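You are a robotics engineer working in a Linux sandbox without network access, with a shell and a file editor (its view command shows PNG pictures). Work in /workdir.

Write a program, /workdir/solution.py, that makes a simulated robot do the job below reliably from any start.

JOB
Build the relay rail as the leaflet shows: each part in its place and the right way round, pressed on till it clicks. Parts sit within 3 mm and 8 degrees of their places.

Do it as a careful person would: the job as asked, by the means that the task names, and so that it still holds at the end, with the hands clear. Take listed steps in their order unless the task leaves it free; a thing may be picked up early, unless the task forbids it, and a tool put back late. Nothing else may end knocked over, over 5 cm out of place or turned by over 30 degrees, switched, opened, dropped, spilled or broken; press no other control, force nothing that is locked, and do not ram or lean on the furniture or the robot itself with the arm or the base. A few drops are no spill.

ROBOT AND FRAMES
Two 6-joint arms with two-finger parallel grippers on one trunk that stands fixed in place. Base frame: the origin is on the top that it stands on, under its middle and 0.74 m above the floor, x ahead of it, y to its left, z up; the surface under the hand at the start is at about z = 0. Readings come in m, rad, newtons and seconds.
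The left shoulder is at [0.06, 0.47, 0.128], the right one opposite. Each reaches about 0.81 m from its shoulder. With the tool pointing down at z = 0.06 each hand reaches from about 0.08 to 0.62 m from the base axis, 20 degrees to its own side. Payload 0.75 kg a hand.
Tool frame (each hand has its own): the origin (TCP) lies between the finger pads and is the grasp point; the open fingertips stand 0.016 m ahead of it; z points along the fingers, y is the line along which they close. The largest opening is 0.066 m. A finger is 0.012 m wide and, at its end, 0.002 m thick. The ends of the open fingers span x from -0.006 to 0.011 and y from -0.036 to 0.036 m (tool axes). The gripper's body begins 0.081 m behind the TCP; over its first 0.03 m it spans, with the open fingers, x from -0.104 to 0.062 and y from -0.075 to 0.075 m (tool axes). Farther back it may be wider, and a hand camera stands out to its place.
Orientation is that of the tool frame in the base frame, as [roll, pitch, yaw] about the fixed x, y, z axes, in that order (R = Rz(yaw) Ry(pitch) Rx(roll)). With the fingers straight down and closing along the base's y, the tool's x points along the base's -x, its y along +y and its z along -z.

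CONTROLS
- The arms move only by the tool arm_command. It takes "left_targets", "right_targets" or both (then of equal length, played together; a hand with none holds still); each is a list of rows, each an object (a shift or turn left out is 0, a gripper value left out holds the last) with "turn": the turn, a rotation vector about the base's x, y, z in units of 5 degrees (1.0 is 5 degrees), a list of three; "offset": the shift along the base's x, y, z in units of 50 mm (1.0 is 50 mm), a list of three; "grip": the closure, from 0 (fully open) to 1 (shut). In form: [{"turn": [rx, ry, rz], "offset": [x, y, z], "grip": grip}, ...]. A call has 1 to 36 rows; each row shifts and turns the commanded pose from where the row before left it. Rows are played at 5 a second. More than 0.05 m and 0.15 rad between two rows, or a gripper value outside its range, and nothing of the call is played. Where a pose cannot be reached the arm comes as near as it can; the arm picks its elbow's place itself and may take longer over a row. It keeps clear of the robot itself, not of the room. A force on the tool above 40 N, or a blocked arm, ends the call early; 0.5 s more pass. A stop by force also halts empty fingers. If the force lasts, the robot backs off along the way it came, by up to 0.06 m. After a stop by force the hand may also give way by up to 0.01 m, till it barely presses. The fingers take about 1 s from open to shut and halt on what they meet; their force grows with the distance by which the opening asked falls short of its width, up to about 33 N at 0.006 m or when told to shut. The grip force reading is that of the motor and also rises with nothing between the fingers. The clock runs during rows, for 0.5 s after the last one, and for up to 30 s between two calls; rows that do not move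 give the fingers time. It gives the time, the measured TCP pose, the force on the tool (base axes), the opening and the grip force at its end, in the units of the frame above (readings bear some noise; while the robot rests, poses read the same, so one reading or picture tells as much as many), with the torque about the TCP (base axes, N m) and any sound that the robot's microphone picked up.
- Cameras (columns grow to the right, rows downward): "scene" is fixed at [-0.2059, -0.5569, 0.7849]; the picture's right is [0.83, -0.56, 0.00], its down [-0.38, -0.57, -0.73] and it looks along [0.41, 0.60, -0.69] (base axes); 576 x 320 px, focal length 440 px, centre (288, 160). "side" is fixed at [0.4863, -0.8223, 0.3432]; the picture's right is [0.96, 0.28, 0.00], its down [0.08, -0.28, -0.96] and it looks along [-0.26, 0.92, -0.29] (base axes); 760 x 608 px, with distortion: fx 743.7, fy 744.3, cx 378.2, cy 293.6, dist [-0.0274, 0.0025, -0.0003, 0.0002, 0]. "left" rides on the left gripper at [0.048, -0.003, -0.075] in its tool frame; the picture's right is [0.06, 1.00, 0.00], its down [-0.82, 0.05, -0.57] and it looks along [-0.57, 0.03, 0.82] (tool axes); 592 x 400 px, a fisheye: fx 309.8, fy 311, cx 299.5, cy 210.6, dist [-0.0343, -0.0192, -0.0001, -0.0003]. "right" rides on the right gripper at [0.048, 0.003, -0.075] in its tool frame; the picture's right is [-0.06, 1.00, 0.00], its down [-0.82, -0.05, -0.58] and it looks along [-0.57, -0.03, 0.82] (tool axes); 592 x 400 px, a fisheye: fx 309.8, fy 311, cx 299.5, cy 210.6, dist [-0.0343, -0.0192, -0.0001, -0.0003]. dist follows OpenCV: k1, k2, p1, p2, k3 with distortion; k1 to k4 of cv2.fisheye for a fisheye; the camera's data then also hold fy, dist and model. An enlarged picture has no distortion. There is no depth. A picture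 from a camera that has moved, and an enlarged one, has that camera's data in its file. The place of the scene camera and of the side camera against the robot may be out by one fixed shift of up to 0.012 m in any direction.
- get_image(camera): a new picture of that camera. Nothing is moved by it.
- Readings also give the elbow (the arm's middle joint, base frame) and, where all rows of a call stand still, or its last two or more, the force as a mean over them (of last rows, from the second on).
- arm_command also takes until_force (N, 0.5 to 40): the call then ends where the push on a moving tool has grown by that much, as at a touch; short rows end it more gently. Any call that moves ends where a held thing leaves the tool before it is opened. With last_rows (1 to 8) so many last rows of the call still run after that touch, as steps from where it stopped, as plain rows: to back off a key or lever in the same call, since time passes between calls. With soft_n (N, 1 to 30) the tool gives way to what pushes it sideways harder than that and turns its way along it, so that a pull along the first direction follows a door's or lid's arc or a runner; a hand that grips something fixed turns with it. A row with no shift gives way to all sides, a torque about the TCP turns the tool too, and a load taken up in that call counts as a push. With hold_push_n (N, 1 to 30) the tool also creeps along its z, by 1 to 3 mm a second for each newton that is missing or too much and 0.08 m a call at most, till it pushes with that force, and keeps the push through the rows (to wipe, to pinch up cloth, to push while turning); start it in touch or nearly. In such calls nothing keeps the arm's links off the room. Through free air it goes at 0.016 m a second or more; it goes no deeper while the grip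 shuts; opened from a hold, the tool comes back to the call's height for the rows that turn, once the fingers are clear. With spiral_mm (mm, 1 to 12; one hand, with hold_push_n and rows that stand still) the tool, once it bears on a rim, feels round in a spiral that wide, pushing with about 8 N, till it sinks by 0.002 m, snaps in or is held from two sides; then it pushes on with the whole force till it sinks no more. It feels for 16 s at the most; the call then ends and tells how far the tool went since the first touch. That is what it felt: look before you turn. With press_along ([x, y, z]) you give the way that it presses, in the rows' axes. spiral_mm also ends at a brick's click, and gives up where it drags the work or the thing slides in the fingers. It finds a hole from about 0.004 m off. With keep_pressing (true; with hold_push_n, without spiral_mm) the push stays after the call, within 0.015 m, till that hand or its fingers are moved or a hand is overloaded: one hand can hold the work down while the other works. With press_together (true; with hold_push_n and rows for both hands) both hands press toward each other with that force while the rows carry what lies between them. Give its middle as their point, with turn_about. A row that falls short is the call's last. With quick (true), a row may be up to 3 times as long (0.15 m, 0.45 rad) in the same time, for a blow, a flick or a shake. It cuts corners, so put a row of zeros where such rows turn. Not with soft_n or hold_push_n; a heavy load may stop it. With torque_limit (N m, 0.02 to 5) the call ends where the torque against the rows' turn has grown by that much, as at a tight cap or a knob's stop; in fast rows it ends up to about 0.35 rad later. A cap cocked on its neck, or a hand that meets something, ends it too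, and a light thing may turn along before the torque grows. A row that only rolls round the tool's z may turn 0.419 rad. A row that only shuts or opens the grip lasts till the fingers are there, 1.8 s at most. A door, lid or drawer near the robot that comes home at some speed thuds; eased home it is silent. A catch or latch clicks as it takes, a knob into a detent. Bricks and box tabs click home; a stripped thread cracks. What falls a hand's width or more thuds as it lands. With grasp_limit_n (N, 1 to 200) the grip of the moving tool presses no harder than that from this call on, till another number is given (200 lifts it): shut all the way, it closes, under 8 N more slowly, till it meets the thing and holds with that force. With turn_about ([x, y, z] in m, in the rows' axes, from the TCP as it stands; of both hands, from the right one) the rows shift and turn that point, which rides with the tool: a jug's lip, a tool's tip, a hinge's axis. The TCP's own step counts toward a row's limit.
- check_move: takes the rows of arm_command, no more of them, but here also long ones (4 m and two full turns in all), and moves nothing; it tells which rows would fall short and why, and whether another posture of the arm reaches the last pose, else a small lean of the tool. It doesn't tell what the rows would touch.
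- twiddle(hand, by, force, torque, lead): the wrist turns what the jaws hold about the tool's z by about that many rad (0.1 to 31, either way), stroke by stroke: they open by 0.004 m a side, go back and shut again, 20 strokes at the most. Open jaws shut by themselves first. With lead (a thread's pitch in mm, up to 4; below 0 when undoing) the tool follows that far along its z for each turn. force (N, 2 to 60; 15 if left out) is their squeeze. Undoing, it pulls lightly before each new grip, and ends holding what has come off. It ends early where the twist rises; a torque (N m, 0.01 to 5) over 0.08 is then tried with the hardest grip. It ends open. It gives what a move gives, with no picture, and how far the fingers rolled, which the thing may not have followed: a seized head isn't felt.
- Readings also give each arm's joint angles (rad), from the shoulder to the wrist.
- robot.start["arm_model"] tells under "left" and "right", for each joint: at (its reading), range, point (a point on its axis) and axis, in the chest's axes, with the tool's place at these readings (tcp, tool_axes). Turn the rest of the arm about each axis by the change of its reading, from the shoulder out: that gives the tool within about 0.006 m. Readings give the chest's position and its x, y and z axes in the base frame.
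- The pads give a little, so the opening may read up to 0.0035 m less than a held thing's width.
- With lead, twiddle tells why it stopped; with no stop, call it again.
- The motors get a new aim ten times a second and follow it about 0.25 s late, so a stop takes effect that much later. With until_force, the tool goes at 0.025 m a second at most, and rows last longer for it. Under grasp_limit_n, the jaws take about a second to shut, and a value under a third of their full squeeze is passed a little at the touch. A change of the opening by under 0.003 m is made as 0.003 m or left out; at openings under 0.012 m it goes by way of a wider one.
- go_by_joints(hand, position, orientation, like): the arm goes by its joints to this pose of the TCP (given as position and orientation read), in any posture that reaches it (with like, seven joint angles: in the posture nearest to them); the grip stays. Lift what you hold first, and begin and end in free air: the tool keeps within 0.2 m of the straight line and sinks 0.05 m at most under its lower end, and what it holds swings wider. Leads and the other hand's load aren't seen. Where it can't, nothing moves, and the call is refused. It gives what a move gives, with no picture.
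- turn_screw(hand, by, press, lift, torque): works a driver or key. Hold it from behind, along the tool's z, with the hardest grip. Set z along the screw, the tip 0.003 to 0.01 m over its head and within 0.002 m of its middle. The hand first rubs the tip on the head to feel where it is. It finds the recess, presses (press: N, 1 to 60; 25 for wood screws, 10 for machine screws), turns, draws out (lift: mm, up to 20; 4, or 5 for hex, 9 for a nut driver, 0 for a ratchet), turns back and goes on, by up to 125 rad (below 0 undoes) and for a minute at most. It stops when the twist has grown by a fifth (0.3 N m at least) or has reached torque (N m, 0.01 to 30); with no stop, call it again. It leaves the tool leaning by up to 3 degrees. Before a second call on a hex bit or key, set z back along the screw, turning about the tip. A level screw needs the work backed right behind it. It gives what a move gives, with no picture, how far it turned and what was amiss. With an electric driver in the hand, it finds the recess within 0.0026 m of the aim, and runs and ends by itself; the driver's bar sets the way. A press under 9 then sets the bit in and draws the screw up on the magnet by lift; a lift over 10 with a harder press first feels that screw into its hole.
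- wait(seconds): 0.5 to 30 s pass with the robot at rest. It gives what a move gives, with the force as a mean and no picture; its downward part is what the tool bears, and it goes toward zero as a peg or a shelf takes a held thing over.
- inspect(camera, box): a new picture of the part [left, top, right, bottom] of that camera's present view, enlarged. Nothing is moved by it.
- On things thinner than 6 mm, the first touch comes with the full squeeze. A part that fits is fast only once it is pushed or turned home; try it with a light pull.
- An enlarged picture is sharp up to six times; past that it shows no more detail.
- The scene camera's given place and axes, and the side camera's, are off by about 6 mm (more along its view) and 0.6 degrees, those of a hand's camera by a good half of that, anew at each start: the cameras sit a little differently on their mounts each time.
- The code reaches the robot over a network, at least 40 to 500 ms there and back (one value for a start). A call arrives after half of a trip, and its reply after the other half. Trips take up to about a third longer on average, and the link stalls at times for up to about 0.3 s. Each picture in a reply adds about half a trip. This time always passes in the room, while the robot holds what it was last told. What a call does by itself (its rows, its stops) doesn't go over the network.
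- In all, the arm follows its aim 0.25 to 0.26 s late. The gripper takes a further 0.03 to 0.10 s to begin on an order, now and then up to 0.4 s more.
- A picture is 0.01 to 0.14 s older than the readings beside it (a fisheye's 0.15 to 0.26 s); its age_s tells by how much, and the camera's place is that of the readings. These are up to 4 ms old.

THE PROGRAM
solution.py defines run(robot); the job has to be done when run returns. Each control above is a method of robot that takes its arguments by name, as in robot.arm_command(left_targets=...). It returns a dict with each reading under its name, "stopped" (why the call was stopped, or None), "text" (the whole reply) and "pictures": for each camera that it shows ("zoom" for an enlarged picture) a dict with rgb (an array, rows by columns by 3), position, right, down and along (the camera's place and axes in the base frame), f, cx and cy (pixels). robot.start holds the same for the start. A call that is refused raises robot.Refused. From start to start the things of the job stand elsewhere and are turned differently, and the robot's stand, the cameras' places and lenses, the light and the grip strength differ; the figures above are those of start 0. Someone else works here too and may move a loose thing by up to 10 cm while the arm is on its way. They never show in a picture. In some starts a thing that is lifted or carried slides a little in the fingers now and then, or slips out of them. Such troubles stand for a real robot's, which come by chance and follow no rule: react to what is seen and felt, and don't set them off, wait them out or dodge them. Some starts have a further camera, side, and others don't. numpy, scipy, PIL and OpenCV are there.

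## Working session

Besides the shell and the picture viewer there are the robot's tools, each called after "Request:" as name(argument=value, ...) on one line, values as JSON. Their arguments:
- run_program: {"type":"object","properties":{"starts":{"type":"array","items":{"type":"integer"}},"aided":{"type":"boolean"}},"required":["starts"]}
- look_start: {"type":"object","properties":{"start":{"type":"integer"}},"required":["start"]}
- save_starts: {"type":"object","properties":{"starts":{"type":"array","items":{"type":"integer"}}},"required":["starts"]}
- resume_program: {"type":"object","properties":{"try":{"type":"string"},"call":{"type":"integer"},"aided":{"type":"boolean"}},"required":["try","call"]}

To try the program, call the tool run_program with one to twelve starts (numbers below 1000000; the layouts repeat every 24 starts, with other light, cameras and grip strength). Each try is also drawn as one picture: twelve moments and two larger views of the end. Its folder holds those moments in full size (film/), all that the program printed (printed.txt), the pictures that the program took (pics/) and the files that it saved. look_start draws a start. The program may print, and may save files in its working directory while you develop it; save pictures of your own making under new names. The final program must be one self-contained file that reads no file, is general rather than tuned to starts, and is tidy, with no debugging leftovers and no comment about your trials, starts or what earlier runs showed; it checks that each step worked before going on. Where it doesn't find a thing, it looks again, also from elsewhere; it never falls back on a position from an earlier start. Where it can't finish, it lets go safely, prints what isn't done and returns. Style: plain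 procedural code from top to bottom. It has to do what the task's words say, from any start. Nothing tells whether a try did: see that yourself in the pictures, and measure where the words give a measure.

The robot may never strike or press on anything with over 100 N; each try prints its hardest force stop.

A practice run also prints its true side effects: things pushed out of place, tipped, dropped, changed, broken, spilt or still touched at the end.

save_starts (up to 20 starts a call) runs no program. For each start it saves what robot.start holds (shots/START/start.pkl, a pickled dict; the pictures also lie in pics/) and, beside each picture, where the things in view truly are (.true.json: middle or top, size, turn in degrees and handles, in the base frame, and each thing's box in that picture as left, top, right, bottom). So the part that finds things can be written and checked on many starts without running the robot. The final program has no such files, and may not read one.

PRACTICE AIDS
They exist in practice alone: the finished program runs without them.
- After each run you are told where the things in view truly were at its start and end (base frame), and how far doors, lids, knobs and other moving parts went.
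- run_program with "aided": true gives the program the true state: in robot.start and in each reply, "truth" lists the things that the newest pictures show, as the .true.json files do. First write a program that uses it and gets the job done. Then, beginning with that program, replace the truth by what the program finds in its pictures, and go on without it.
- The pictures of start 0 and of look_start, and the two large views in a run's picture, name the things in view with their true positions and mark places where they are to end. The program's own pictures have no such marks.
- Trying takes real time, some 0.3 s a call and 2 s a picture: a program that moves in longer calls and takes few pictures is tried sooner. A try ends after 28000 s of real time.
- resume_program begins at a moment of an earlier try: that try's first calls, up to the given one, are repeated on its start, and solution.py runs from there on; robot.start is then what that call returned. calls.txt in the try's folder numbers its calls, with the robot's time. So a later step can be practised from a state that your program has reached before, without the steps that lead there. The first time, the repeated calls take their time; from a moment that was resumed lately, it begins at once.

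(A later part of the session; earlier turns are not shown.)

```bash
cd /workdir; python3 - <<'E'
import pickle, numpy as np, cv2, json, glob
from PIL import Image
for i in range(24):
    s=pickle.load(open(f'shots/{i}/start.pkl','rb'))
    th={}
    for f in glob.glob(f'shots/{i}/pics/*.true.json'):
        for t in json.load(open(f))['things']:
            th[(t['name'],tuple(t['centre']) if 'centre' in t else str(t))]=t
    print('START',i,list(s['pictures']),len(th))
    for k in sorted(th,key=lambda k:(k[0],th[k]['size'])):
        t=th[k]; 
        if i<8: print('   ',t['name'],t['centre'],t['size'],t['yaw'],t['tilt'],t['foot_top_z'],{a:b for a,b in t.items() if a not in('name','centre','size','yaw','tilt','foot_top_z','box')})
ims=[pickle.load(open(f'shots/{i}/start.pkl','rb'))['pictures']['scene']['rgb'] for i in range(12)]
Image.fromarray(np.vstack([np.hstack(ims[i*3:i*3+3]) for i in range(4)])).save('tmp/scenes.png')
E
```

```text
START 0 ['scene', 'right', 'left', 'side'] 16
    earth terminal [0.082, 0.091, 0.008] [0.016, 0.06, 0.056] -105.0 90 [0.0, 0.016] {}
    end stop [0.198, 0.301, 0.021] [0.01, 0.052, 0.042] -95.0 0 [0.0, 0.042] {}
    end stop [0.38, 0.389, 0.021] [0.01, 0.052, 0.042] -69.0 0 [0.0, 0.042] {}
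    fuse carrier [0.311, 0.047, 0.016] [0.016, 0.034, 0.036] 91.0 90 [0.008, 0.024] {}
    fuse terminal [0.39, 0.286, 0.009] [0.018, 0.066, 0.046] -159.0 90 [0.0, 0.018] {}
    lamp module [0.363, 0.048, 0.005] [0.015, 0.01, 0.03] 107.0 90 [0.0, 0.01] {}
    lamp module [0.243, 0.055, 0.013] [0.015, 0.01, 0.03] -36.0 90 [0.008, 0.018] {}
    lamp module [0.278, -0.06, 0.014] [0.015, 0.01, 0.03] 1.0 90 [0.009, 0.019] {}
    line terminal [0.217, 0.193, 0.008] [0.016, 0.06, 0.056] -110.0 90 [0.0, 0.016] {}
    line terminal [0.107, 0.254, 0.008] [0.016, 0.06, 0.056] 138.0 90 [0.0, 0.016] {}
    neutral terminal [0.334, 0.183, 0.008] [0.016, 0.06, 0.056] -103.0 90 [0.0, 0.016] {}
    rail power supply [0.109, -0.095, 0.018] [0.036, 0.084, 0.06] -85.0 90 [0.0, 0.036] {}
    rail socket [0.36, -0.354, 0.01] [0.02, 0.08, 0.032] -90.0 90 [0.0, 0.02] {}
    rail socket [0.217, -0.243, 0.016] [0.028, 0.08, 0.032] 105.0 0 [0.0, 0.032] {}
    rail socket [0.309, -0.258, 0.016] [0.038, 0.08, 0.032] 179.0 0 [0.0, 0.032] {}
    terminal bridge [0.189, -0.017, 0.005] [0.03, 0.009, 0.028] -104.0 90 [0.0, 0.009] {}
START 1 ['scene', 'right', 'left', 'side'] 16
    earth terminal [0.464, 0.346, 0.008] [0.016, 0.06, 0.056] 5.0 90 [0.0, 0.016] {}
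    end stop [0.352, 0.197, 0.021] [0.01, 0.052, 0.042] -85.0 0 [0.0, 0.042] {}
    end stop [0.247, 0.293, 0.021] [0.01, 0.052, 0.042] -67.0 0 [0.0, 0.042] {}
    fuse carrier [0.479, 0.272, 0.008] [0.016, 0.034, 0.036] -149.0 90 [0.0, 0.016] {}
    fuse terminal [0.227, 0.408, 0.009] [0.018, 0.066, 0.046] 67.0 90 [0.0, 0.018] {}
    lamp module [0.117, 0.059, 0.005] [0.015, 0.01, 0.03] 37.0 90 [0.0, 0.01] {}
    lamp module [0.311, -0.109, 0.013] [0.015, 0.01, 0.03] 99.0 90 [0.008, 0.018] {}
    lamp module [0.361, 0.057, 0.005] [0.015, 0.01, 0.03] 138.0 90 [0.0, 0.01] {}
    line terminal [0.145, 0.21, 0.008] [0.016, 0.06, 0.056] 146.0 90 [0.0, 0.016] {}
    line terminal [0.346, 0.407, 0.008] [0.016, 0.06, 0.056] -80.0 90 [0.0, 0.016] {}
    neutral terminal [0.101, 0.32, 0.008] [0.016, 0.06, 0.056] -36.0 90 [0.0, 0.016] {}
    rail power supply [0.167, -0.104, 0.018] [0.036, 0.084, 0.06] -159.0 90 [0.0, 0.036] {}
    rail socket [0.365, -0.337, 0.01] [0.02, 0.08, 0.032] -74.0 90 [0.0, 0.02] {}
    rail socket [0.152, -0.271, 0.016] [0.028, 0.08, 0.032] 124.0 0 [0.0, 0.032] {}
    rail socket [0.28, -0.243, 0.016] [0.038, 0.08, 0.032] 78.0 0 [0.0, 0.032] {}
    terminal bridge [0.338, 0.316, 0.005] [0.03, 0.009, 0.028] 51.0 90 [0.0, 0.009] {}
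START 2 ['scene', 'right', 'left', 'side'] 16
    earth terminal [0.219, 0.282, 0.008] [0.016, 0.06, 0.056] -113.0 90 [0.0, 0.016] {}
    end stop [0.081, 0.217, 0.021] [0.01, 0.052, 0.042] -89.0 0 [0.0, 0.042] {}
    end stop [0.277, 0.433, 0.021] [0.01, 0.052, 0.042] -82.0 0 [0.0, 0.042] {}
    fuse carrier [0.183, 0.085, 0.016] [0.016, 0.034, 0.036] 59.0 90 [0.008, 0.024] {}
    fuse terminal [0.108, 0.307, 0.009] [0.018, 0.066, 0.046] -33.0 90 [0.0, 0.018] {}
    lamp module [0.257, -0.002, 0.013] [0.015, 0.01, 0.03] 24.0 90 [0.008, 0.018] {}
    lamp module [0.31, -0.119, 0.005] [0.015, 0.01, 0.03] 145.0 90 [0.0, 0.01] {}
    lamp module [0.375, 0.331, 0.005] [0.015, 0.01, 0.03] -2.0 90 [0.0, 0.01] {}
    line terminal [0.431, 0.338, 0.008] [0.016, 0.06, 0.056] -95.0 90 [0.0, 0.016] {}
    line terminal [0.308, 0.346, 0.008] [0.016, 0.06, 0.056] -91.0 90 [0.0, 0.016] {}
    neutral terminal [0.104, 0.1, 0.008] [0.016, 0.06, 0.056] -17.0 90 [0.0, 0.016] {}
    rail power supply [0.155, -0.162, 0.018] [0.036, 0.084, 0.06] 70.0 90 [0.0, 0.036] {}
    rail socket [0.379, -0.207, 0.01] [0.02, 0.08, 0.032] -89.0 90 [0.0, 0.02] {}
    rail socket [0.212, -0.331, 0.016] [0.028, 0.08, 0.032] 95.0 0 [0.0, 0.032] {}
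    rail socket [0.347, -0.307, 0.016] [0.038, 0.08, 0.032] 69.0 0 [0.0, 0.032] {}
    terminal bridge [0.302, -0.058, 0.005] [0.03, 0.009, 0.028] 74.0 90 [0.0, 0.009] {}
START 3 ['scene', 'right', 'left', 'side'] 16
    earth terminal [0.166, 0.334, 0.008] [0.016, 0.06, 0.056] 106.0 90 [0.0, 0.016] {}
    end stop [0.326, 0.256, 0.021] [0.01, 0.052, 0.042] -78.0 0 [0.0, 0.042] {}
    end stop [0.335, 0.327, 0.021] [0.01, 0.052, 0.042] -104.0 0 [0.0, 0.042] {}
    fuse carrier [0.367, 0.47, 0.008] [0.016, 0.034, 0.036] -101.0 90 [0.0, 0.016] {}
    fuse terminal [0.143, 0.166, 0.009] [0.018, 0.066, 0.046] 158.0 90 [0.0, 0.018] {}
    lamp module [0.369, -0.226, 0.005] [0.015, 0.01, 0.03] -147.0 90 [0.0, 0.01] {}
    lamp module [0.271, -0.091, 0.014] [0.015, 0.01, 0.03] -4.0 90 [0.009, 0.019] {}
    lamp module [0.334, 0.199, 0.005] [0.015, 0.01, 0.03] 125.0 90 [0.0, 0.01] {}
    line terminal [0.047, 0.206, 0.008] [0.016, 0.06, 0.056] 160.0 90 [0.0, 0.016] {}
    line terminal [0.28, 0.425, 0.008] [0.016, 0.06, 0.056] 119.0 90 [0.0, 0.016] {}
    neutral terminal [0.418, 0.262, 0.008] [0.016, 0.06, 0.056] -129.0 90 [0.0, 0.016] {}
    rail power supply [0.117, 0.056, 0.018] [0.036, 0.084, 0.06] 144.0 90 [0.0, 0.036] {}
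    rail socket [0.252, -0.336, 0.01] [0.02, 0.08, 0.032] 61.0 90 [0.0, 0.02] {}
    rail socket [0.22, -0.215, 0.016] [0.028, 0.08, 0.032] -112.0 0 [0.0, 0.032] {}
    rail socket [0.481, -0.324, 0.016] [0.038, 0.08, 0.032] 6.0 0 [0.0, 0.032] {}
    terminal bridge [0.268, 0.331, 0.005] [0.03, 0.009, 0.028] -117.0 90 [0.0, 0.009] {}
START 4 ['scene', 'right', 'left', 'side'] 16
    earth terminal [0.146, 0.004, 0.008] [0.016, 0.06, 0.056] -93.0 90 [0.0, 0.016] {}
    end stop [0.308, 0.234, 0.021] [0.01, 0.052, 0.042] -79.0 0 [0.0, 0.042] {}
    end stop [0.292, 0.333, 0.021] [0.01, 0.052, 0.042] -106.0 0 [0.0, 0.042] {}
    fuse carrier [0.36, 0.134, 0.008] [0.016, 0.034, 0.036] 178.0 90 [0.0, 0.016] {}
    fuse terminal [0.12, 0.327, 0.009] [0.018, 0.066, 0.046] -82.0 90 [0.0, 0.018] {}
    lamp module [0.371, 0.232, 0.005] [0.015, 0.01, 0.03] 11.0 90 [0.0, 0.01] {}
    lamp module [0.345, -0.213, 0.005] [0.015, 0.01, 0.03] 30.0 90 [0.0, 0.01] {}
    lamp module [0.095, -0.056, 0.005] [0.015, 0.01, 0.03] 93.0 90 [0.0, 0.01] {}
    line terminal [0.445, 0.263, 0.008] [0.016, 0.06, 0.056] 77.0 90 [0.0, 0.016] {}
    line terminal [0.433, 0.352, 0.008] [0.016, 0.06, 0.056] 109.0 90 [0.0, 0.016] {}
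    neutral terminal [0.076, 0.209, 0.008] [0.016, 0.06, 0.056] -35.0 90 [0.0, 0.016] {}
    rail power supply [0.075, -0.196, 0.018] [0.036, 0.084, 0.06] 163.0 90 [0.0, 0.036] {}
    rail socket [0.186, -0.259, 0.01] [0.02, 0.08, 0.032] -66.0 90 [0.0, 0.02] {}
    rail socket [0.271, -0.348, 0.016] [0.028, 0.08, 0.032] 127.0 0 [0.0, 0.032] {}
    rail socket [0.458, -0.353, 0.016] [0.038, 0.08, 0.032] -125.0 0 [0.0, 0.032] {}
    terminal bridge [0.216, 0.295, 0.005] [0.03, 0.009, 0.028] -55.0 90 [0.0, 0.009] {}
START 5 ['scene', 'right', 'left', 'side'] 16
    earth terminal [0.359, 0.253, 0.008] [0.016, 0.06, 0.056] 140.0 90 [0.0, 0.016] {}
    end stop [0.207, 0.313, 0.021] [0.01, 0.052, 0.042] -58.0 0 [0.0, 0.042] {}
    end stop [0.324, 0.342, 0.021] [0.01, 0.052, 0.042] -106.0 0 [0.0, 0.042] {}
    fuse carrier [0.375, 0.417, 0.008] [0.016, 0.034, 0.036] 124.0 90 [0.0, 0.016] {}
    fuse terminal [0.147, 0.043, 0.009] [0.018, 0.066, 0.046] -9.0 90 [0.0, 0.018] {}
    lamp module [0.246, -0.078, 0.013] [0.015, 0.01, 0.03] -27.0 90 [0.008, 0.018] {}
    lamp module [0.272, 0.221, 0.005] [0.015, 0.01, 0.03] 31.0 90 [0.0, 0.01] {}
    lamp module [0.363, 0.088, 0.005] [0.015, 0.01, 0.03] 175.0 90 [0.0, 0.01] {}
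    line terminal [0.35, 0.179, 0.028] [0.016, 0.06, 0.056] 79.0 0 [0.0, 0.056] {}
    line terminal [0.23, 0.424, 0.008] [0.016, 0.06, 0.056] -127.0 90 [0.0, 0.016] {}
    neutral terminal [0.502, 0.278, 0.008] [0.016, 0.06, 0.056] 91.0 90 [0.0, 0.016] {}
    rail power supply [0.126, -0.074, 0.018] [0.036, 0.084, 0.06] -71.0 90 [0.0, 0.036] {}
    rail socket [0.198, -0.195, 0.01] [0.02, 0.08, 0.032] -79.0 90 [0.0, 0.02] {}
    rail socket [0.086, -0.318, 0.016] [0.028, 0.08, 0.032] -38.0 0 [0.0, 0.032] {}
    rail socket [0.362, -0.321, 0.016] [0.038, 0.08, 0.032] 17.0 0 [0.0, 0.032] {}
    terminal bridge [0.452, 0.361, 0.005] [0.03, 0.009, 0.028] 86.0 90 [0.0, 0.009] {}
START 6 ['scene', 'right', 'left', 'side'] 16
    earth terminal [0.32, 0.458, 0.008] [0.016, 0.06, 0.056] -122.0 90 [0.0, 0.016] {}
    end stop [0.187, 0.224, 0.021] [0.01, 0.052, 0.042] -124.0 0 [0.0, 0.042] {}
    end stop [0.386, 0.33, 0.021] [0.01, 0.052, 0.042] -108.0 0 [0.0, 0.042] {}
    fuse carrier [0.336, 0.279, 0.008] [0.016, 0.034, 0.036] 177.0 90 [0.0, 0.016] {}
    fuse terminal [0.466, 0.277, 0.009] [0.018, 0.066, 0.046] -19.0 90 [0.0, 0.018] {}
    lamp module [0.221, -0.117, 0.013] [0.015, 0.01, 0.03] 0.0 90 [0.008, 0.018] {}
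    lamp module [0.234, 0.06, 0.013] [0.015, 0.01, 0.03] -148.0 90 [0.008, 0.018] {}
    lamp module [0.102, 0.295, 0.005] [0.015, 0.01, 0.03] 127.0 90 [0.0, 0.01] {}
    line terminal [0.119, -0.028, 0.008] [0.016, 0.06, 0.056] 120.0 90 [0.0, 0.016] {}
    line terminal [0.211, 0.397, 0.008] [0.016, 0.06, 0.056] 115.0 90 [0.0, 0.016] {}
    neutral terminal [0.295, 0.188, 0.008] [0.016, 0.06, 0.056] -113.0 90 [0.0, 0.016] {}
    rail power supply [0.092, -0.223, 0.018] [0.036, 0.084, 0.06] -177.0 90 [0.0, 0.036] {}
    rail socket [0.535, -0.354, 0.01] [0.02, 0.08, 0.032] -62.0 90 [0.0, 0.02] {}
    rail socket [0.312, -0.299, 0.016] [0.028, 0.08, 0.032] -162.0 0 [0.0, 0.032] {}
    rail socket [0.332, -0.211, 0.016] [0.038, 0.08, 0.032] -98.0 0 [0.0, 0.032] {}
    terminal bridge [0.277, 0.296, 0.005] [0.03, 0.009, 0.028] -132.0 90 [0.0, 0.009] {}
START 7 ['scene', 'right', 'left', 'side'] 16
    earth terminal [0.102, -0.017, 0.008] [0.016, 0.06, 0.056] -173.0 90 [0.0, 0.016] {}
    end stop [0.192, 0.344, 0.021] [0.01, 0.052, 0.042] -59.0 0 [0.0, 0.042] {}
    end stop [0.364, 0.356, 0.021] [0.01, 0.052, 0.042] -90.0 0 [0.0, 0.042] {}
    fuse carrier [0.31, -0.001, 0.008] [0.016, 0.034, 0.036] -85.0 90 [0.0, 0.016] {}
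    fuse terminal [0.396, 0.275, 0.009] [0.018, 0.066, 0.046] 72.0 90 [0.0, 0.018] {}
    lamp module [0.316, -0.322, 0.005] [0.015, 0.01, 0.03] 61.0 90 [0.0, 0.01] {}
    lamp module [0.277, 0.349, 0.005] [0.015, 0.01, 0.03] 69.0 90 [0.0, 0.01] {}
    lamp module [0.121, 0.163, 0.005] [0.015, 0.01, 0.03] 42.0 90 [0.0, 0.01] {}
    line terminal [0.21, 0.251, 0.008] [0.016, 0.06, 0.056] -108.0 90 [0.0, 0.016] {}
    line terminal [0.052, 0.108, 0.008] [0.016, 0.06, 0.056] -23.0 90 [0.0, 0.016] {}
    neutral terminal [0.296, 0.24, 0.008] [0.016, 0.06, 0.056] 130.0 90 [0.0, 0.016] {}
    rail power supply [0.254, -0.237, 0.018] [0.036, 0.084, 0.06] -82.0 90 [0.0, 0.036] {}
    rail socket [0.078, -0.123, 0.01] [0.02, 0.08, 0.032] 78.0 90 [0.0, 0.02] {}
    rail socket [0.415, -0.332, 0.016] [0.028, 0.08, 0.032] -37.0 0 [0.0, 0.032] {}
    rail socket [0.217, -0.352, 0.016] [0.038, 0.08, 0.032] 21.0 0 [0.0, 0.032] {}
    terminal bridge [0.126, 0.103, 0.005] [0.03, 0.009, 0.028] 69.0 90 [0.0, 0.009] {}
START 8 ['scene', 'right', 'left', 'side'] 16
START 9 ['scene', 'right', 'left', 'side'] 16
START 10 ['scene', 'right', 'left', 'side'] 16
START 11 ['scene', 'right', 'left', 'side'] 16
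START 12 ['scene', 'right', 'left', 'side'] 16
START 13 ['scene', 'right', 'left', 'side'] 16
START 14 ['scene', 'right', 'left', 'side'] 16
START 15 ['scene', 'right', 'left', 'side'] 16
START 16 ['scene', 'right', 'left', 'side'] 16
START 17 ['scene', 'right', 'left', 'side'] 16
START 18 ['scene', 'right', 'left', 'side'] 16
START 19 ['scene', 'right', 'left', 'side'] 16
START 20 ['scene', 'right', 'left', 'side'] 16
START 21 ['scene', 'right', 'left', 'side'] 16
START 22 ['scene', 'right', 'left', 'side'] 16
START 23 ['scene', 'right', 'left', 'side'] 16
```

View /workdir/tmp/scenes.png

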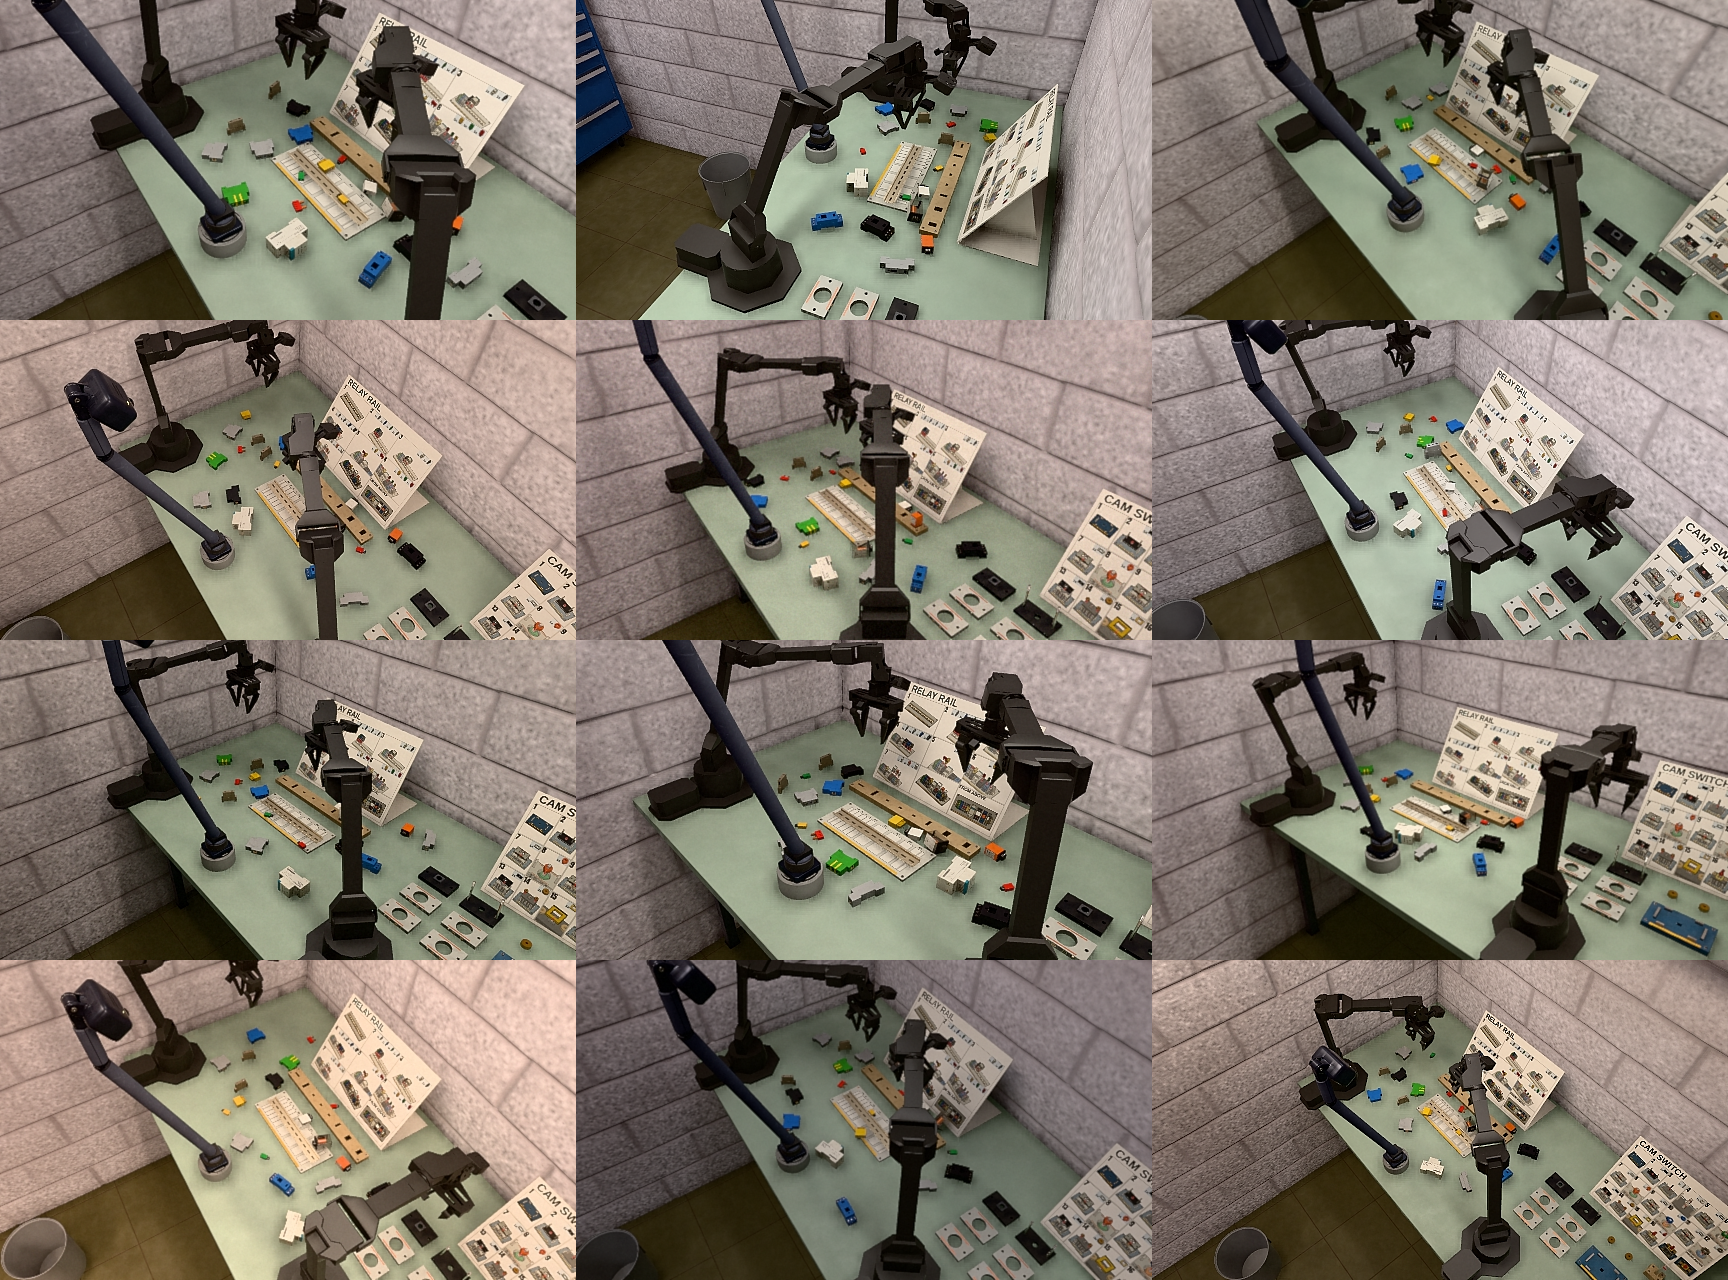

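```bash
cd /workdir; cat > solution.py <<'E'
import numpy as np, pickle, time
def run(robot):
    s=robot.start
    print(s.get('truth'))
    print([a for a in dir(robot) if not a.startswith('_')])
    t=time.time()
    r=robot.arm_command(right_targets=[{'offset':[0,-0.5,0.1]}]*12, left_targets=[{'offset':[0,-0.275,0.15],'turn':[0,-0.5,0]}]*12)
    print(r['text'], list(r), list(r['pictures']),time.time()-t)
    for box in ([150,0,450,300],):
        t=time.time()
        r=robot.inspect(camera='left',box=box)
        print(r['text'], list(r),time.time()-t)
        print({k:(v if k!='rgb' else v.shape) for k,v in r['pictures']['zoom'].items()})
    t=time.time()
    r=robot.get_image(camera='left')
    print(r['text'], list(r),time.time()-t)
E
```

```text
(no output)
```

Request:
run_program(starts=[0], aided=true)

```text
start 0: the program ran to its end; ended at 3 s after 3 calls; force stops 0; side effects: none; picture: runs/004_start0/film.png
truly, at the start (base frame, m): end stop middle [0.198, 0.301, 0.021], turned -95.0 degrees; earth terminal middle [0.082, 0.091, 0.008], turned -105.0 degrees; neutral terminal middle [0.334, 0.183, 0.008], turned -103.0 degrees; line terminal middle [0.217, 0.193, 0.008], turned -110.0 degrees; line terminal middle [0.107, 0.254, 0.008], turned 138.0 degrees; fuse terminal middle [0.39, 0.286, 0.009], turned -159.0 degrees; rail power supply middle [0.109, -0.095, 0.018], turned -85.0 degrees; rail socket middle [0.309, -0.258, 0.016], turned 179.0 degrees; rail socket middle [0.217, -0.243, 0.016], turned 105.0 degrees; rail socket middle [0.36, -0.354, 0.01], turned -90.0 degrees; end stop middle [0.38, 0.389, 0.021], turned -69.0 degrees; terminal bridge middle [0.189, -0.017, 0.005], turned -104.0 degrees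; fuse carrier middle [0.311, 0.047, 0.016], turned 91.0 degrees; lamp module middle [0.363, 0.048, 0.005], turned 107.0 degrees; lamp module middle [0.243, 0.055, 0.013], turned -36.0 degrees; lamp module middle [0.278, -0.06, 0.014], turned 1.0 degrees
truly, at the end (base frame, m): end stop middle [0.198, 0.301, 0.021], turned -95.0 degrees; earth terminal middle [0.082, 0.091, 0.008], turned -105.0 degrees; neutral terminal middle [0.334, 0.183, 0.008], turned -103.0 degrees; line terminal middle [0.217, 0.193, 0.008], turned -110.0 degrees; line terminal middle [0.107, 0.254, 0.008], turned 138.0 degrees; fuse terminal middle [0.39, 0.286, 0.009], turned -159.0 degrees; rail power supply middle [0.109, -0.095, 0.018], turned -85.0 degrees; rail socket middle [0.309, -0.258, 0.016], turned 179.0 degrees; rail socket middle [0.217, -0.243, 0.016], turned 105.0 degrees; rail socket middle [0.36, -0.354, 0.01], turned -90.0 degrees; end stop middle [0.38, 0.389, 0.021], turned -69.0 degrees; terminal bridge middle [0.189, -0.017, 0.005], turned -104.0 degrees; fuse carrier middle [0.311, 0.047, 0.016], turned 91.0 degrees; lamp module middle [0.363, 0.048, 0.005], turned 107.0 degrees; lamp module middle [0.243, 0.055, 0.013], turned -36.0 degrees; lamp module middle [0.278, -0.06, 0.014], turned 1.0 degrees
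t': 90, 'foot_top_z': [0.008, 0.024]}, {'name': 'lamp module', 'centre': [0.363, 0.048, 0.005], 'size': [0.015, 0.01, 0.03], 'yaw': 107.0, 'tilt': 90, 'foot_top_z': [0.0, 0.01]}, {'name': 'lamp module', 'centre': [0.243, 0.055, 0.013], 'size': [0.015, 0.01, 0.03], 'yaw': -36.0, 'tilt': 90, 'foot_top_z': [0.008, 0.018]}, {'name': 'lamp module', 'centre': [0.278, -0.06, 0.014], 'size': [0.015, 0.01, 0.03], 'yaw': 1.0, 'tilt': 90, 'foot_top_z': [0.009, 0.019]}]
['Refused', 'start']
time_s: 2.8
left_position: [0.3117, 0.0207, 0.3164]
left_orientation: [3.134, 0.44, 3.131]
left_ft_force: [-0.7, 1.7, 0.6]
left_wrist_torque: [0.07, 0.13, -0.07]
left_opening: 0.066
left_grip_force: 0.2
left_joint angles: [1.216, 0.679, 0.0, 0.278, -0.452, 1.986, 0.981]
left_elbow: [0.1421, 0.2501, 0.3241]
left hand out of reach, approached as far as the arm can: row 11 (row 11: the arm is stretched; short by 0.011 m and 0.035 rad)
right_position: [0.3447, -0.3572, 0.268]
right_orientation: [-3.138, -0.014, -3.136]
right_ft_force: [9.1, 4.2, 3.8]
right_wrist_torque: [0.06, -0.34, -0.03]
right_opening: 0.066
right_grip_force: 0.1
right_joint angles: [0.375, -0.161, 0.0, 1.616, 0.002, 1.7, 0.37]
right_elbow: [0.0699, -0.4662, 0.4341]
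left joints allow a turn about the tool's z of: [4.014, -2.094]
right joints allow a turn about the tool's z of: [2.618, -3.316]
chest position: [0.0, 0.0, 0.1279]
chest axes: [[1.0, 0.0, 0.0], [0.0, 1.0, 0.0], [0.0, 0.0, 1.0]] ['stopped', 'text', 'time_s', 'left_position', 'left_orientation', 'left_ft_force', 'left_wrist_torque', 'left_opening', 'left_grip_force', 'left_joint angles', 'left_elbow', 'left hand out of reach, approached as far as the arm can', 'right_position', 'right_orientation', 'right_ft_force', 'right_wrist_torque', 'right_opening', 'right_grip_force', 'right_joint angles', 'right_elbow', "left joints allow a turn about the tool's z of", "right joints allow a turn about the tool's z of", 'chest position', 'chest axes', 'truth', 'pictures'] [] 1.2722461223602295
1.40 times; it has an f, cx and cy of its own ['stopped', 'text', '1.40 times; it has an f, cx and cy of its own', 'truth', 'pictures'] 0.9786226749420166
{'position': array([0.2373, 0.0189, 0.3631]), 'right': array([-0.0484,  0.9987, -0.0178]), 'down': array([0.4931, 0.0394, 0.8691]), 'along': array([ 0.8686,  0.0334, -0.4943]), 'f': 434.8, 'cx': 294.5, 'cy': 431.8, 'age_s': 0.218, 'rgb': (592, 592, 3)}
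taken ['stopped', 'text', 'taken', 'truth', 'pictures'] 0.723656415939331
```

```bash
cd /workdir; ls -R runs/004_start0; cat runs/004_start0/calls.txt
```

```text
runs/004_start0:
calls.txt
film
film.png
pics
printed.txt
solution.py

runs/004_start0/film:
00_0s.png
01_0s.png
02_0s.png
03_0s.png
04_0s.png
05_0s.png
06_3s.png
07_3s.png
08_3s.png
09_3s.png
10_3s.png
11_3s.png

runs/004_start0/pics:
000_left.json
000_left.png
000_right.json
000_right.png
000_scene.json
000_scene.png
000_side.json
000_side.png
002_zoom.json
002_zoom.png
003_left.json
003_left.png
1 2.8 s arm_command
2 2.9 s inspect
3 3.1 s get_image
```

View /workdir/runs/004_start0/film.png

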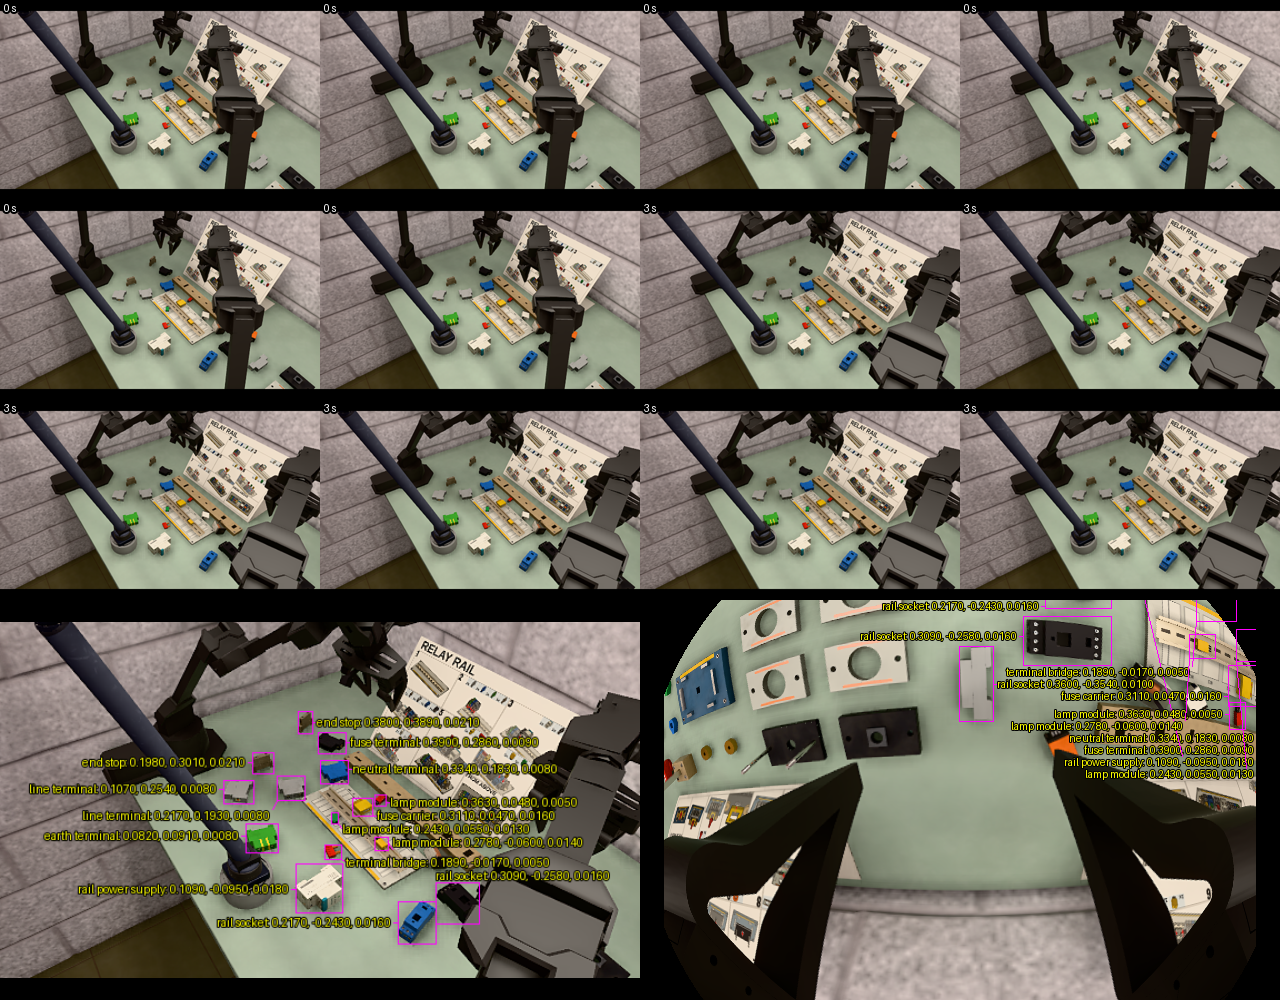

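```bash
cd /workdir; cat > tmp/mont.py <<'E'
import sys,numpy as np
from PIL import Image, ImageDraw
def mont(files,out,cols=3,rot=False,scale=1.0,label=True):
    ims=[Image.open(f).convert('RGB') if isinstance(f,str) else Image.fromarray(f) for f in files]
    if rot: ims=[i.rotate(180) for i in ims]
    if scale!=1: ims=[i.resize((int(i.width*scale),int(i.height*scale)),Image.LANCZOS) for i in ims]
    w=max(i.width for i in ims);h=max(i.height for i in ims)
    cols=min(cols,len(ims))
    rows=(len(ims)+cols-1)//cols
    M=Image.new('RGB',(w*cols,h*rows))
    for k,i in enumerate(ims):
        M.paste(i,(k%cols*w,k//cols*h))
        if label: ImageDraw.Draw(M).text((k%cols*w+2,k//cols*h+2),files[k].split('/')[-1][:-4] if isinstance(files[k],str) else str(k),fill=(255,0,255))
    M.save(out)
if __name__=='__main__':
    import argparse
    p=argparse.ArgumentParser();p.add_argument('files',nargs='+');p.add_argument('-o',default='/workdir/tmp/m.png');p.add_argument('-c',type=int,default=3);p.add_argument('-r',action='store_true');p.add_argument('-s',type=float,default=1)
    a=p.parse_args();mont(a.files,a.o,a.c,a.r,a.s)
E
python3 tmp/mont.py runs/004_start0/pics/002_zoom.png runs/004_start0/pics/003_left.png -r
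```

```text
(no output)
```

View /workdir/tmp/m.png

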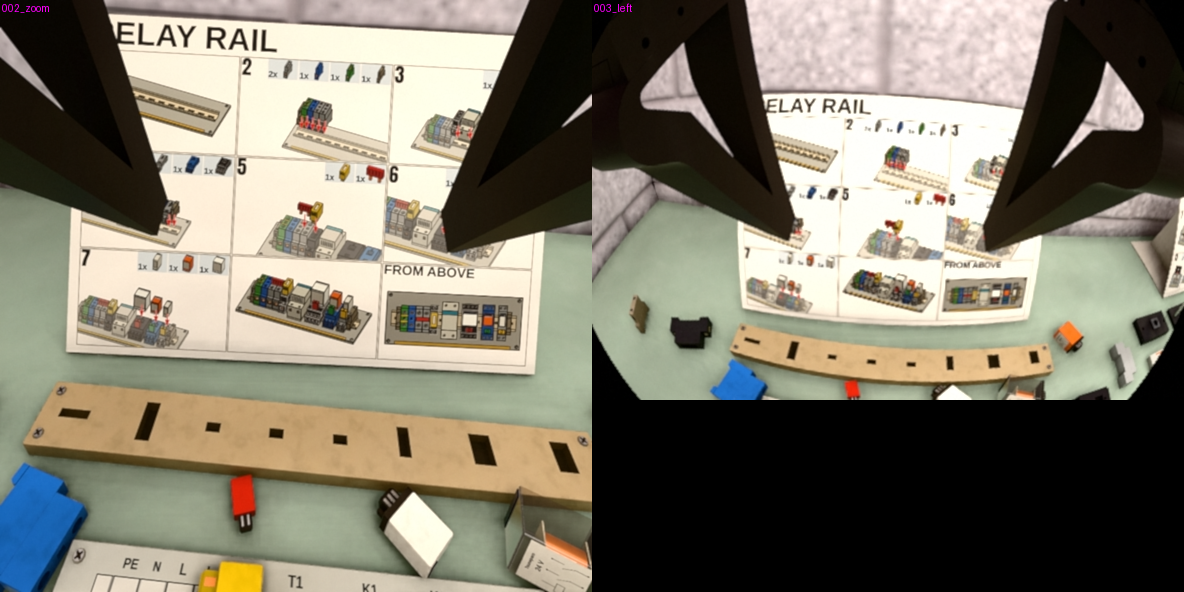

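```bash
cd /workdir; mkdir -p dev; cat > dev/base0.py <<'E'
import numpy as np, pickle, time, cv2
from scipy.spatial.transform import Rotation as Rot
def project(pic,P):
    P=np.atleast_2d(P)-pic['position']
    x=P@pic['right'];y=P@pic['down'];z=P@pic['along']
    m=pic.get('model')
    if m=='fisheye':
        r=np.hypot(x,y)+1e-12;th=np.arctan2(r,z);k=pic['dist']
        td=th*(1+k[0]*th**2+k[1]*th**4+k[2]*th**6+k[3]*th**8)
        a=x/r*td;b=y/r*td
    elif m=='radial':
        a=x/z;b=y/z;k=pic['dist'];r2=a*a+b*b;s=1+k[0]*r2+k[1]*r2*r2
        a,b=a*s+2*k[2]*a*b+k[3]*(r2+2*a*a),b*s+k[2]*(r2+2*b*b)+2*k[3]*a*b
    else: a=x/z;b=y/z
    return np.stack([a*pic['f']+pic['cx'],b*pic.get('fy',pic['f'])+pic['cy']],1)
def pose(r,h): return np.array(r[h+'_position']),Rot.from_euler('xyz',r[h+'_orientation']).as_matrix()
def down(yaw=0,pitch=0):
    return Rot.from_euler('z',yaw,degrees=True).as_matrix()@Rot.from_euler('y',-pitch,degrees=True).as_matrix()@np.diag([-1.,1,-1])
def rows(p0,R0,p1,R1,grip=None,step=.03):
    rv=Rot.from_matrix(R1@R0.T).as_rotvec()
    n=int(max(1,np.ceil(np.linalg.norm(p1-p0)/step),np.ceil(np.linalg.norm(rv)/.12)))
    row={'offset':((p1-p0)/n/.05).tolist(),'turn':(np.degrees(rv)/n/5).tolist()}
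    if grip is not None: row['grip']=grip
    return [row]*n
E
cat dev/base0.py > solution.py; cat >> solution.py <<'E'
def run(robot):
    r=robot.start
    r=robot.arm_command(right_targets=[{'offset':[0,-0.5,0.1]}]*12)
    r=robot.arm_command(left_targets=rows(*pose(r,'left'),np.array([.33,.02,.25]),down(0,55)))
    print(r['text'])
    p=robot.get_image(camera='left')['pictures']['left']
    for y in range(20,260,60):
        for x in range(130,430,80):
            robot.inspect(camera='left',box=[x,y,x+110,y+80])
E
```

```text
(no output)
```

Request:
run_program(starts=[0])

```text
start 0: the program ran to its end; ended at 9 s after 19 calls; force stops 0; side effects: none; picture: runs/005_start0/film.png
truly, at the start (base frame, m): end stop middle [0.198, 0.301, 0.021], turned -95.0 degrees; earth terminal middle [0.082, 0.091, 0.008], turned -105.0 degrees; neutral terminal middle [0.334, 0.183, 0.008], turned -103.0 degrees; line terminal middle [0.217, 0.193, 0.008], turned -110.0 degrees; line terminal middle [0.107, 0.254, 0.008], turned 138.0 degrees; fuse terminal middle [0.39, 0.286, 0.009], turned -159.0 degrees; rail power supply middle [0.109, -0.095, 0.018], turned -85.0 degrees; rail socket middle [0.309, -0.258, 0.016], turned 179.0 degrees; rail socket middle [0.217, -0.243, 0.016], turned 105.0 degrees; rail socket middle [0.36, -0.354, 0.01], turned -90.0 degrees; end stop middle [0.38, 0.389, 0.021], turned -69.0 degrees; terminal bridge middle [0.189, -0.017, 0.005], turned -104.0 degrees; fuse carrier middle [0.311, 0.047, 0.016], turned 91.0 degrees; lamp module middle [0.363, 0.048, 0.005], turned 107.0 degrees; lamp module middle [0.243, 0.055, 0.013], turned -36.0 degrees; lamp module middle [0.278, -0.06, 0.014], turned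 1.0 degrees
truly, at the end (base frame, m): end stop middle [0.198, 0.301, 0.021], turned -95.0 degrees; earth terminal middle [0.082, 0.091, 0.008], turned -105.0 degrees; neutral terminal middle [0.334, 0.183, 0.008], turned -103.0 degrees; line terminal middle [0.217, 0.193, 0.008], turned -110.0 degrees; line terminal middle [0.107, 0.254, 0.008], turned 138.0 degrees; fuse terminal middle [0.39, 0.286, 0.009], turned -159.0 degrees; rail power supply middle [0.109, -0.095, 0.018], turned -85.0 degrees; rail socket middle [0.309, -0.258, 0.016], turned 179.0 degrees; rail socket middle [0.217, -0.243, 0.016], turned 105.0 degrees; rail socket middle [0.36, -0.354, 0.01], turned -90.0 degrees; end stop middle [0.38, 0.389, 0.021], turned -69.0 degrees; terminal bridge middle [0.189, -0.017, 0.005], turned -104.0 degrees; fuse carrier middle [0.311, 0.047, 0.016], turned 91.0 degrees; lamp module middle [0.363, 0.048, 0.005], turned 107.0 degrees; lamp module middle [0.243, 0.055, 0.013], turned -36.0 degrees; lamp module middle [0.278, -0.06, 0.014], turned 1.0 degrees
time_s: 5.5
left_position: [0.3294, 0.0216, 0.2455]
left_orientation: [3.124, 0.956, 3.117]
left_ft_force: [-3.2, 9.8, -2.0]
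left_wrist_torque: [0.08, 0.16, 0.17]
left_opening: 0.066
left_grip_force: 0.0
left_joint angles: [1.339, 0.361, 0.0, 1.3, -0.958, 1.326, 1.494]
left_elbow: [0.097, 0.313, 0.3879]
right_position: [0.3461, -0.3837, 0.2723]
right_orientation: [-3.14, -0.014, -3.136]
right_ft_force: [8.0, 4.0, 2.7]
right_wrist_torque: [0.0, -0.35, -0.03]
right_opening: 0.066
right_grip_force: 0.1
right_joint angles: [0.291, -0.182, 0.0, 1.627, 0.003, 1.712, 0.286]
right_elbow: [0.0639, -0.4689, 0.4341]
left joints allow a turn about the tool's z of: [4.538, -1.571]
chest position: [0.0, 0.0, 0.1279]
chest axes: [[1.0, 0.0, 0.0], [0.0, 1.0, 0.0], [0.0, 0.0, 1.0]]
```

```bash
cd /workdir; python3 tmp/mont.py $(ls -r runs/005_start0/pics/*zoom.png) -r -c 4 -s 0.8
```

```text
(no output)
```

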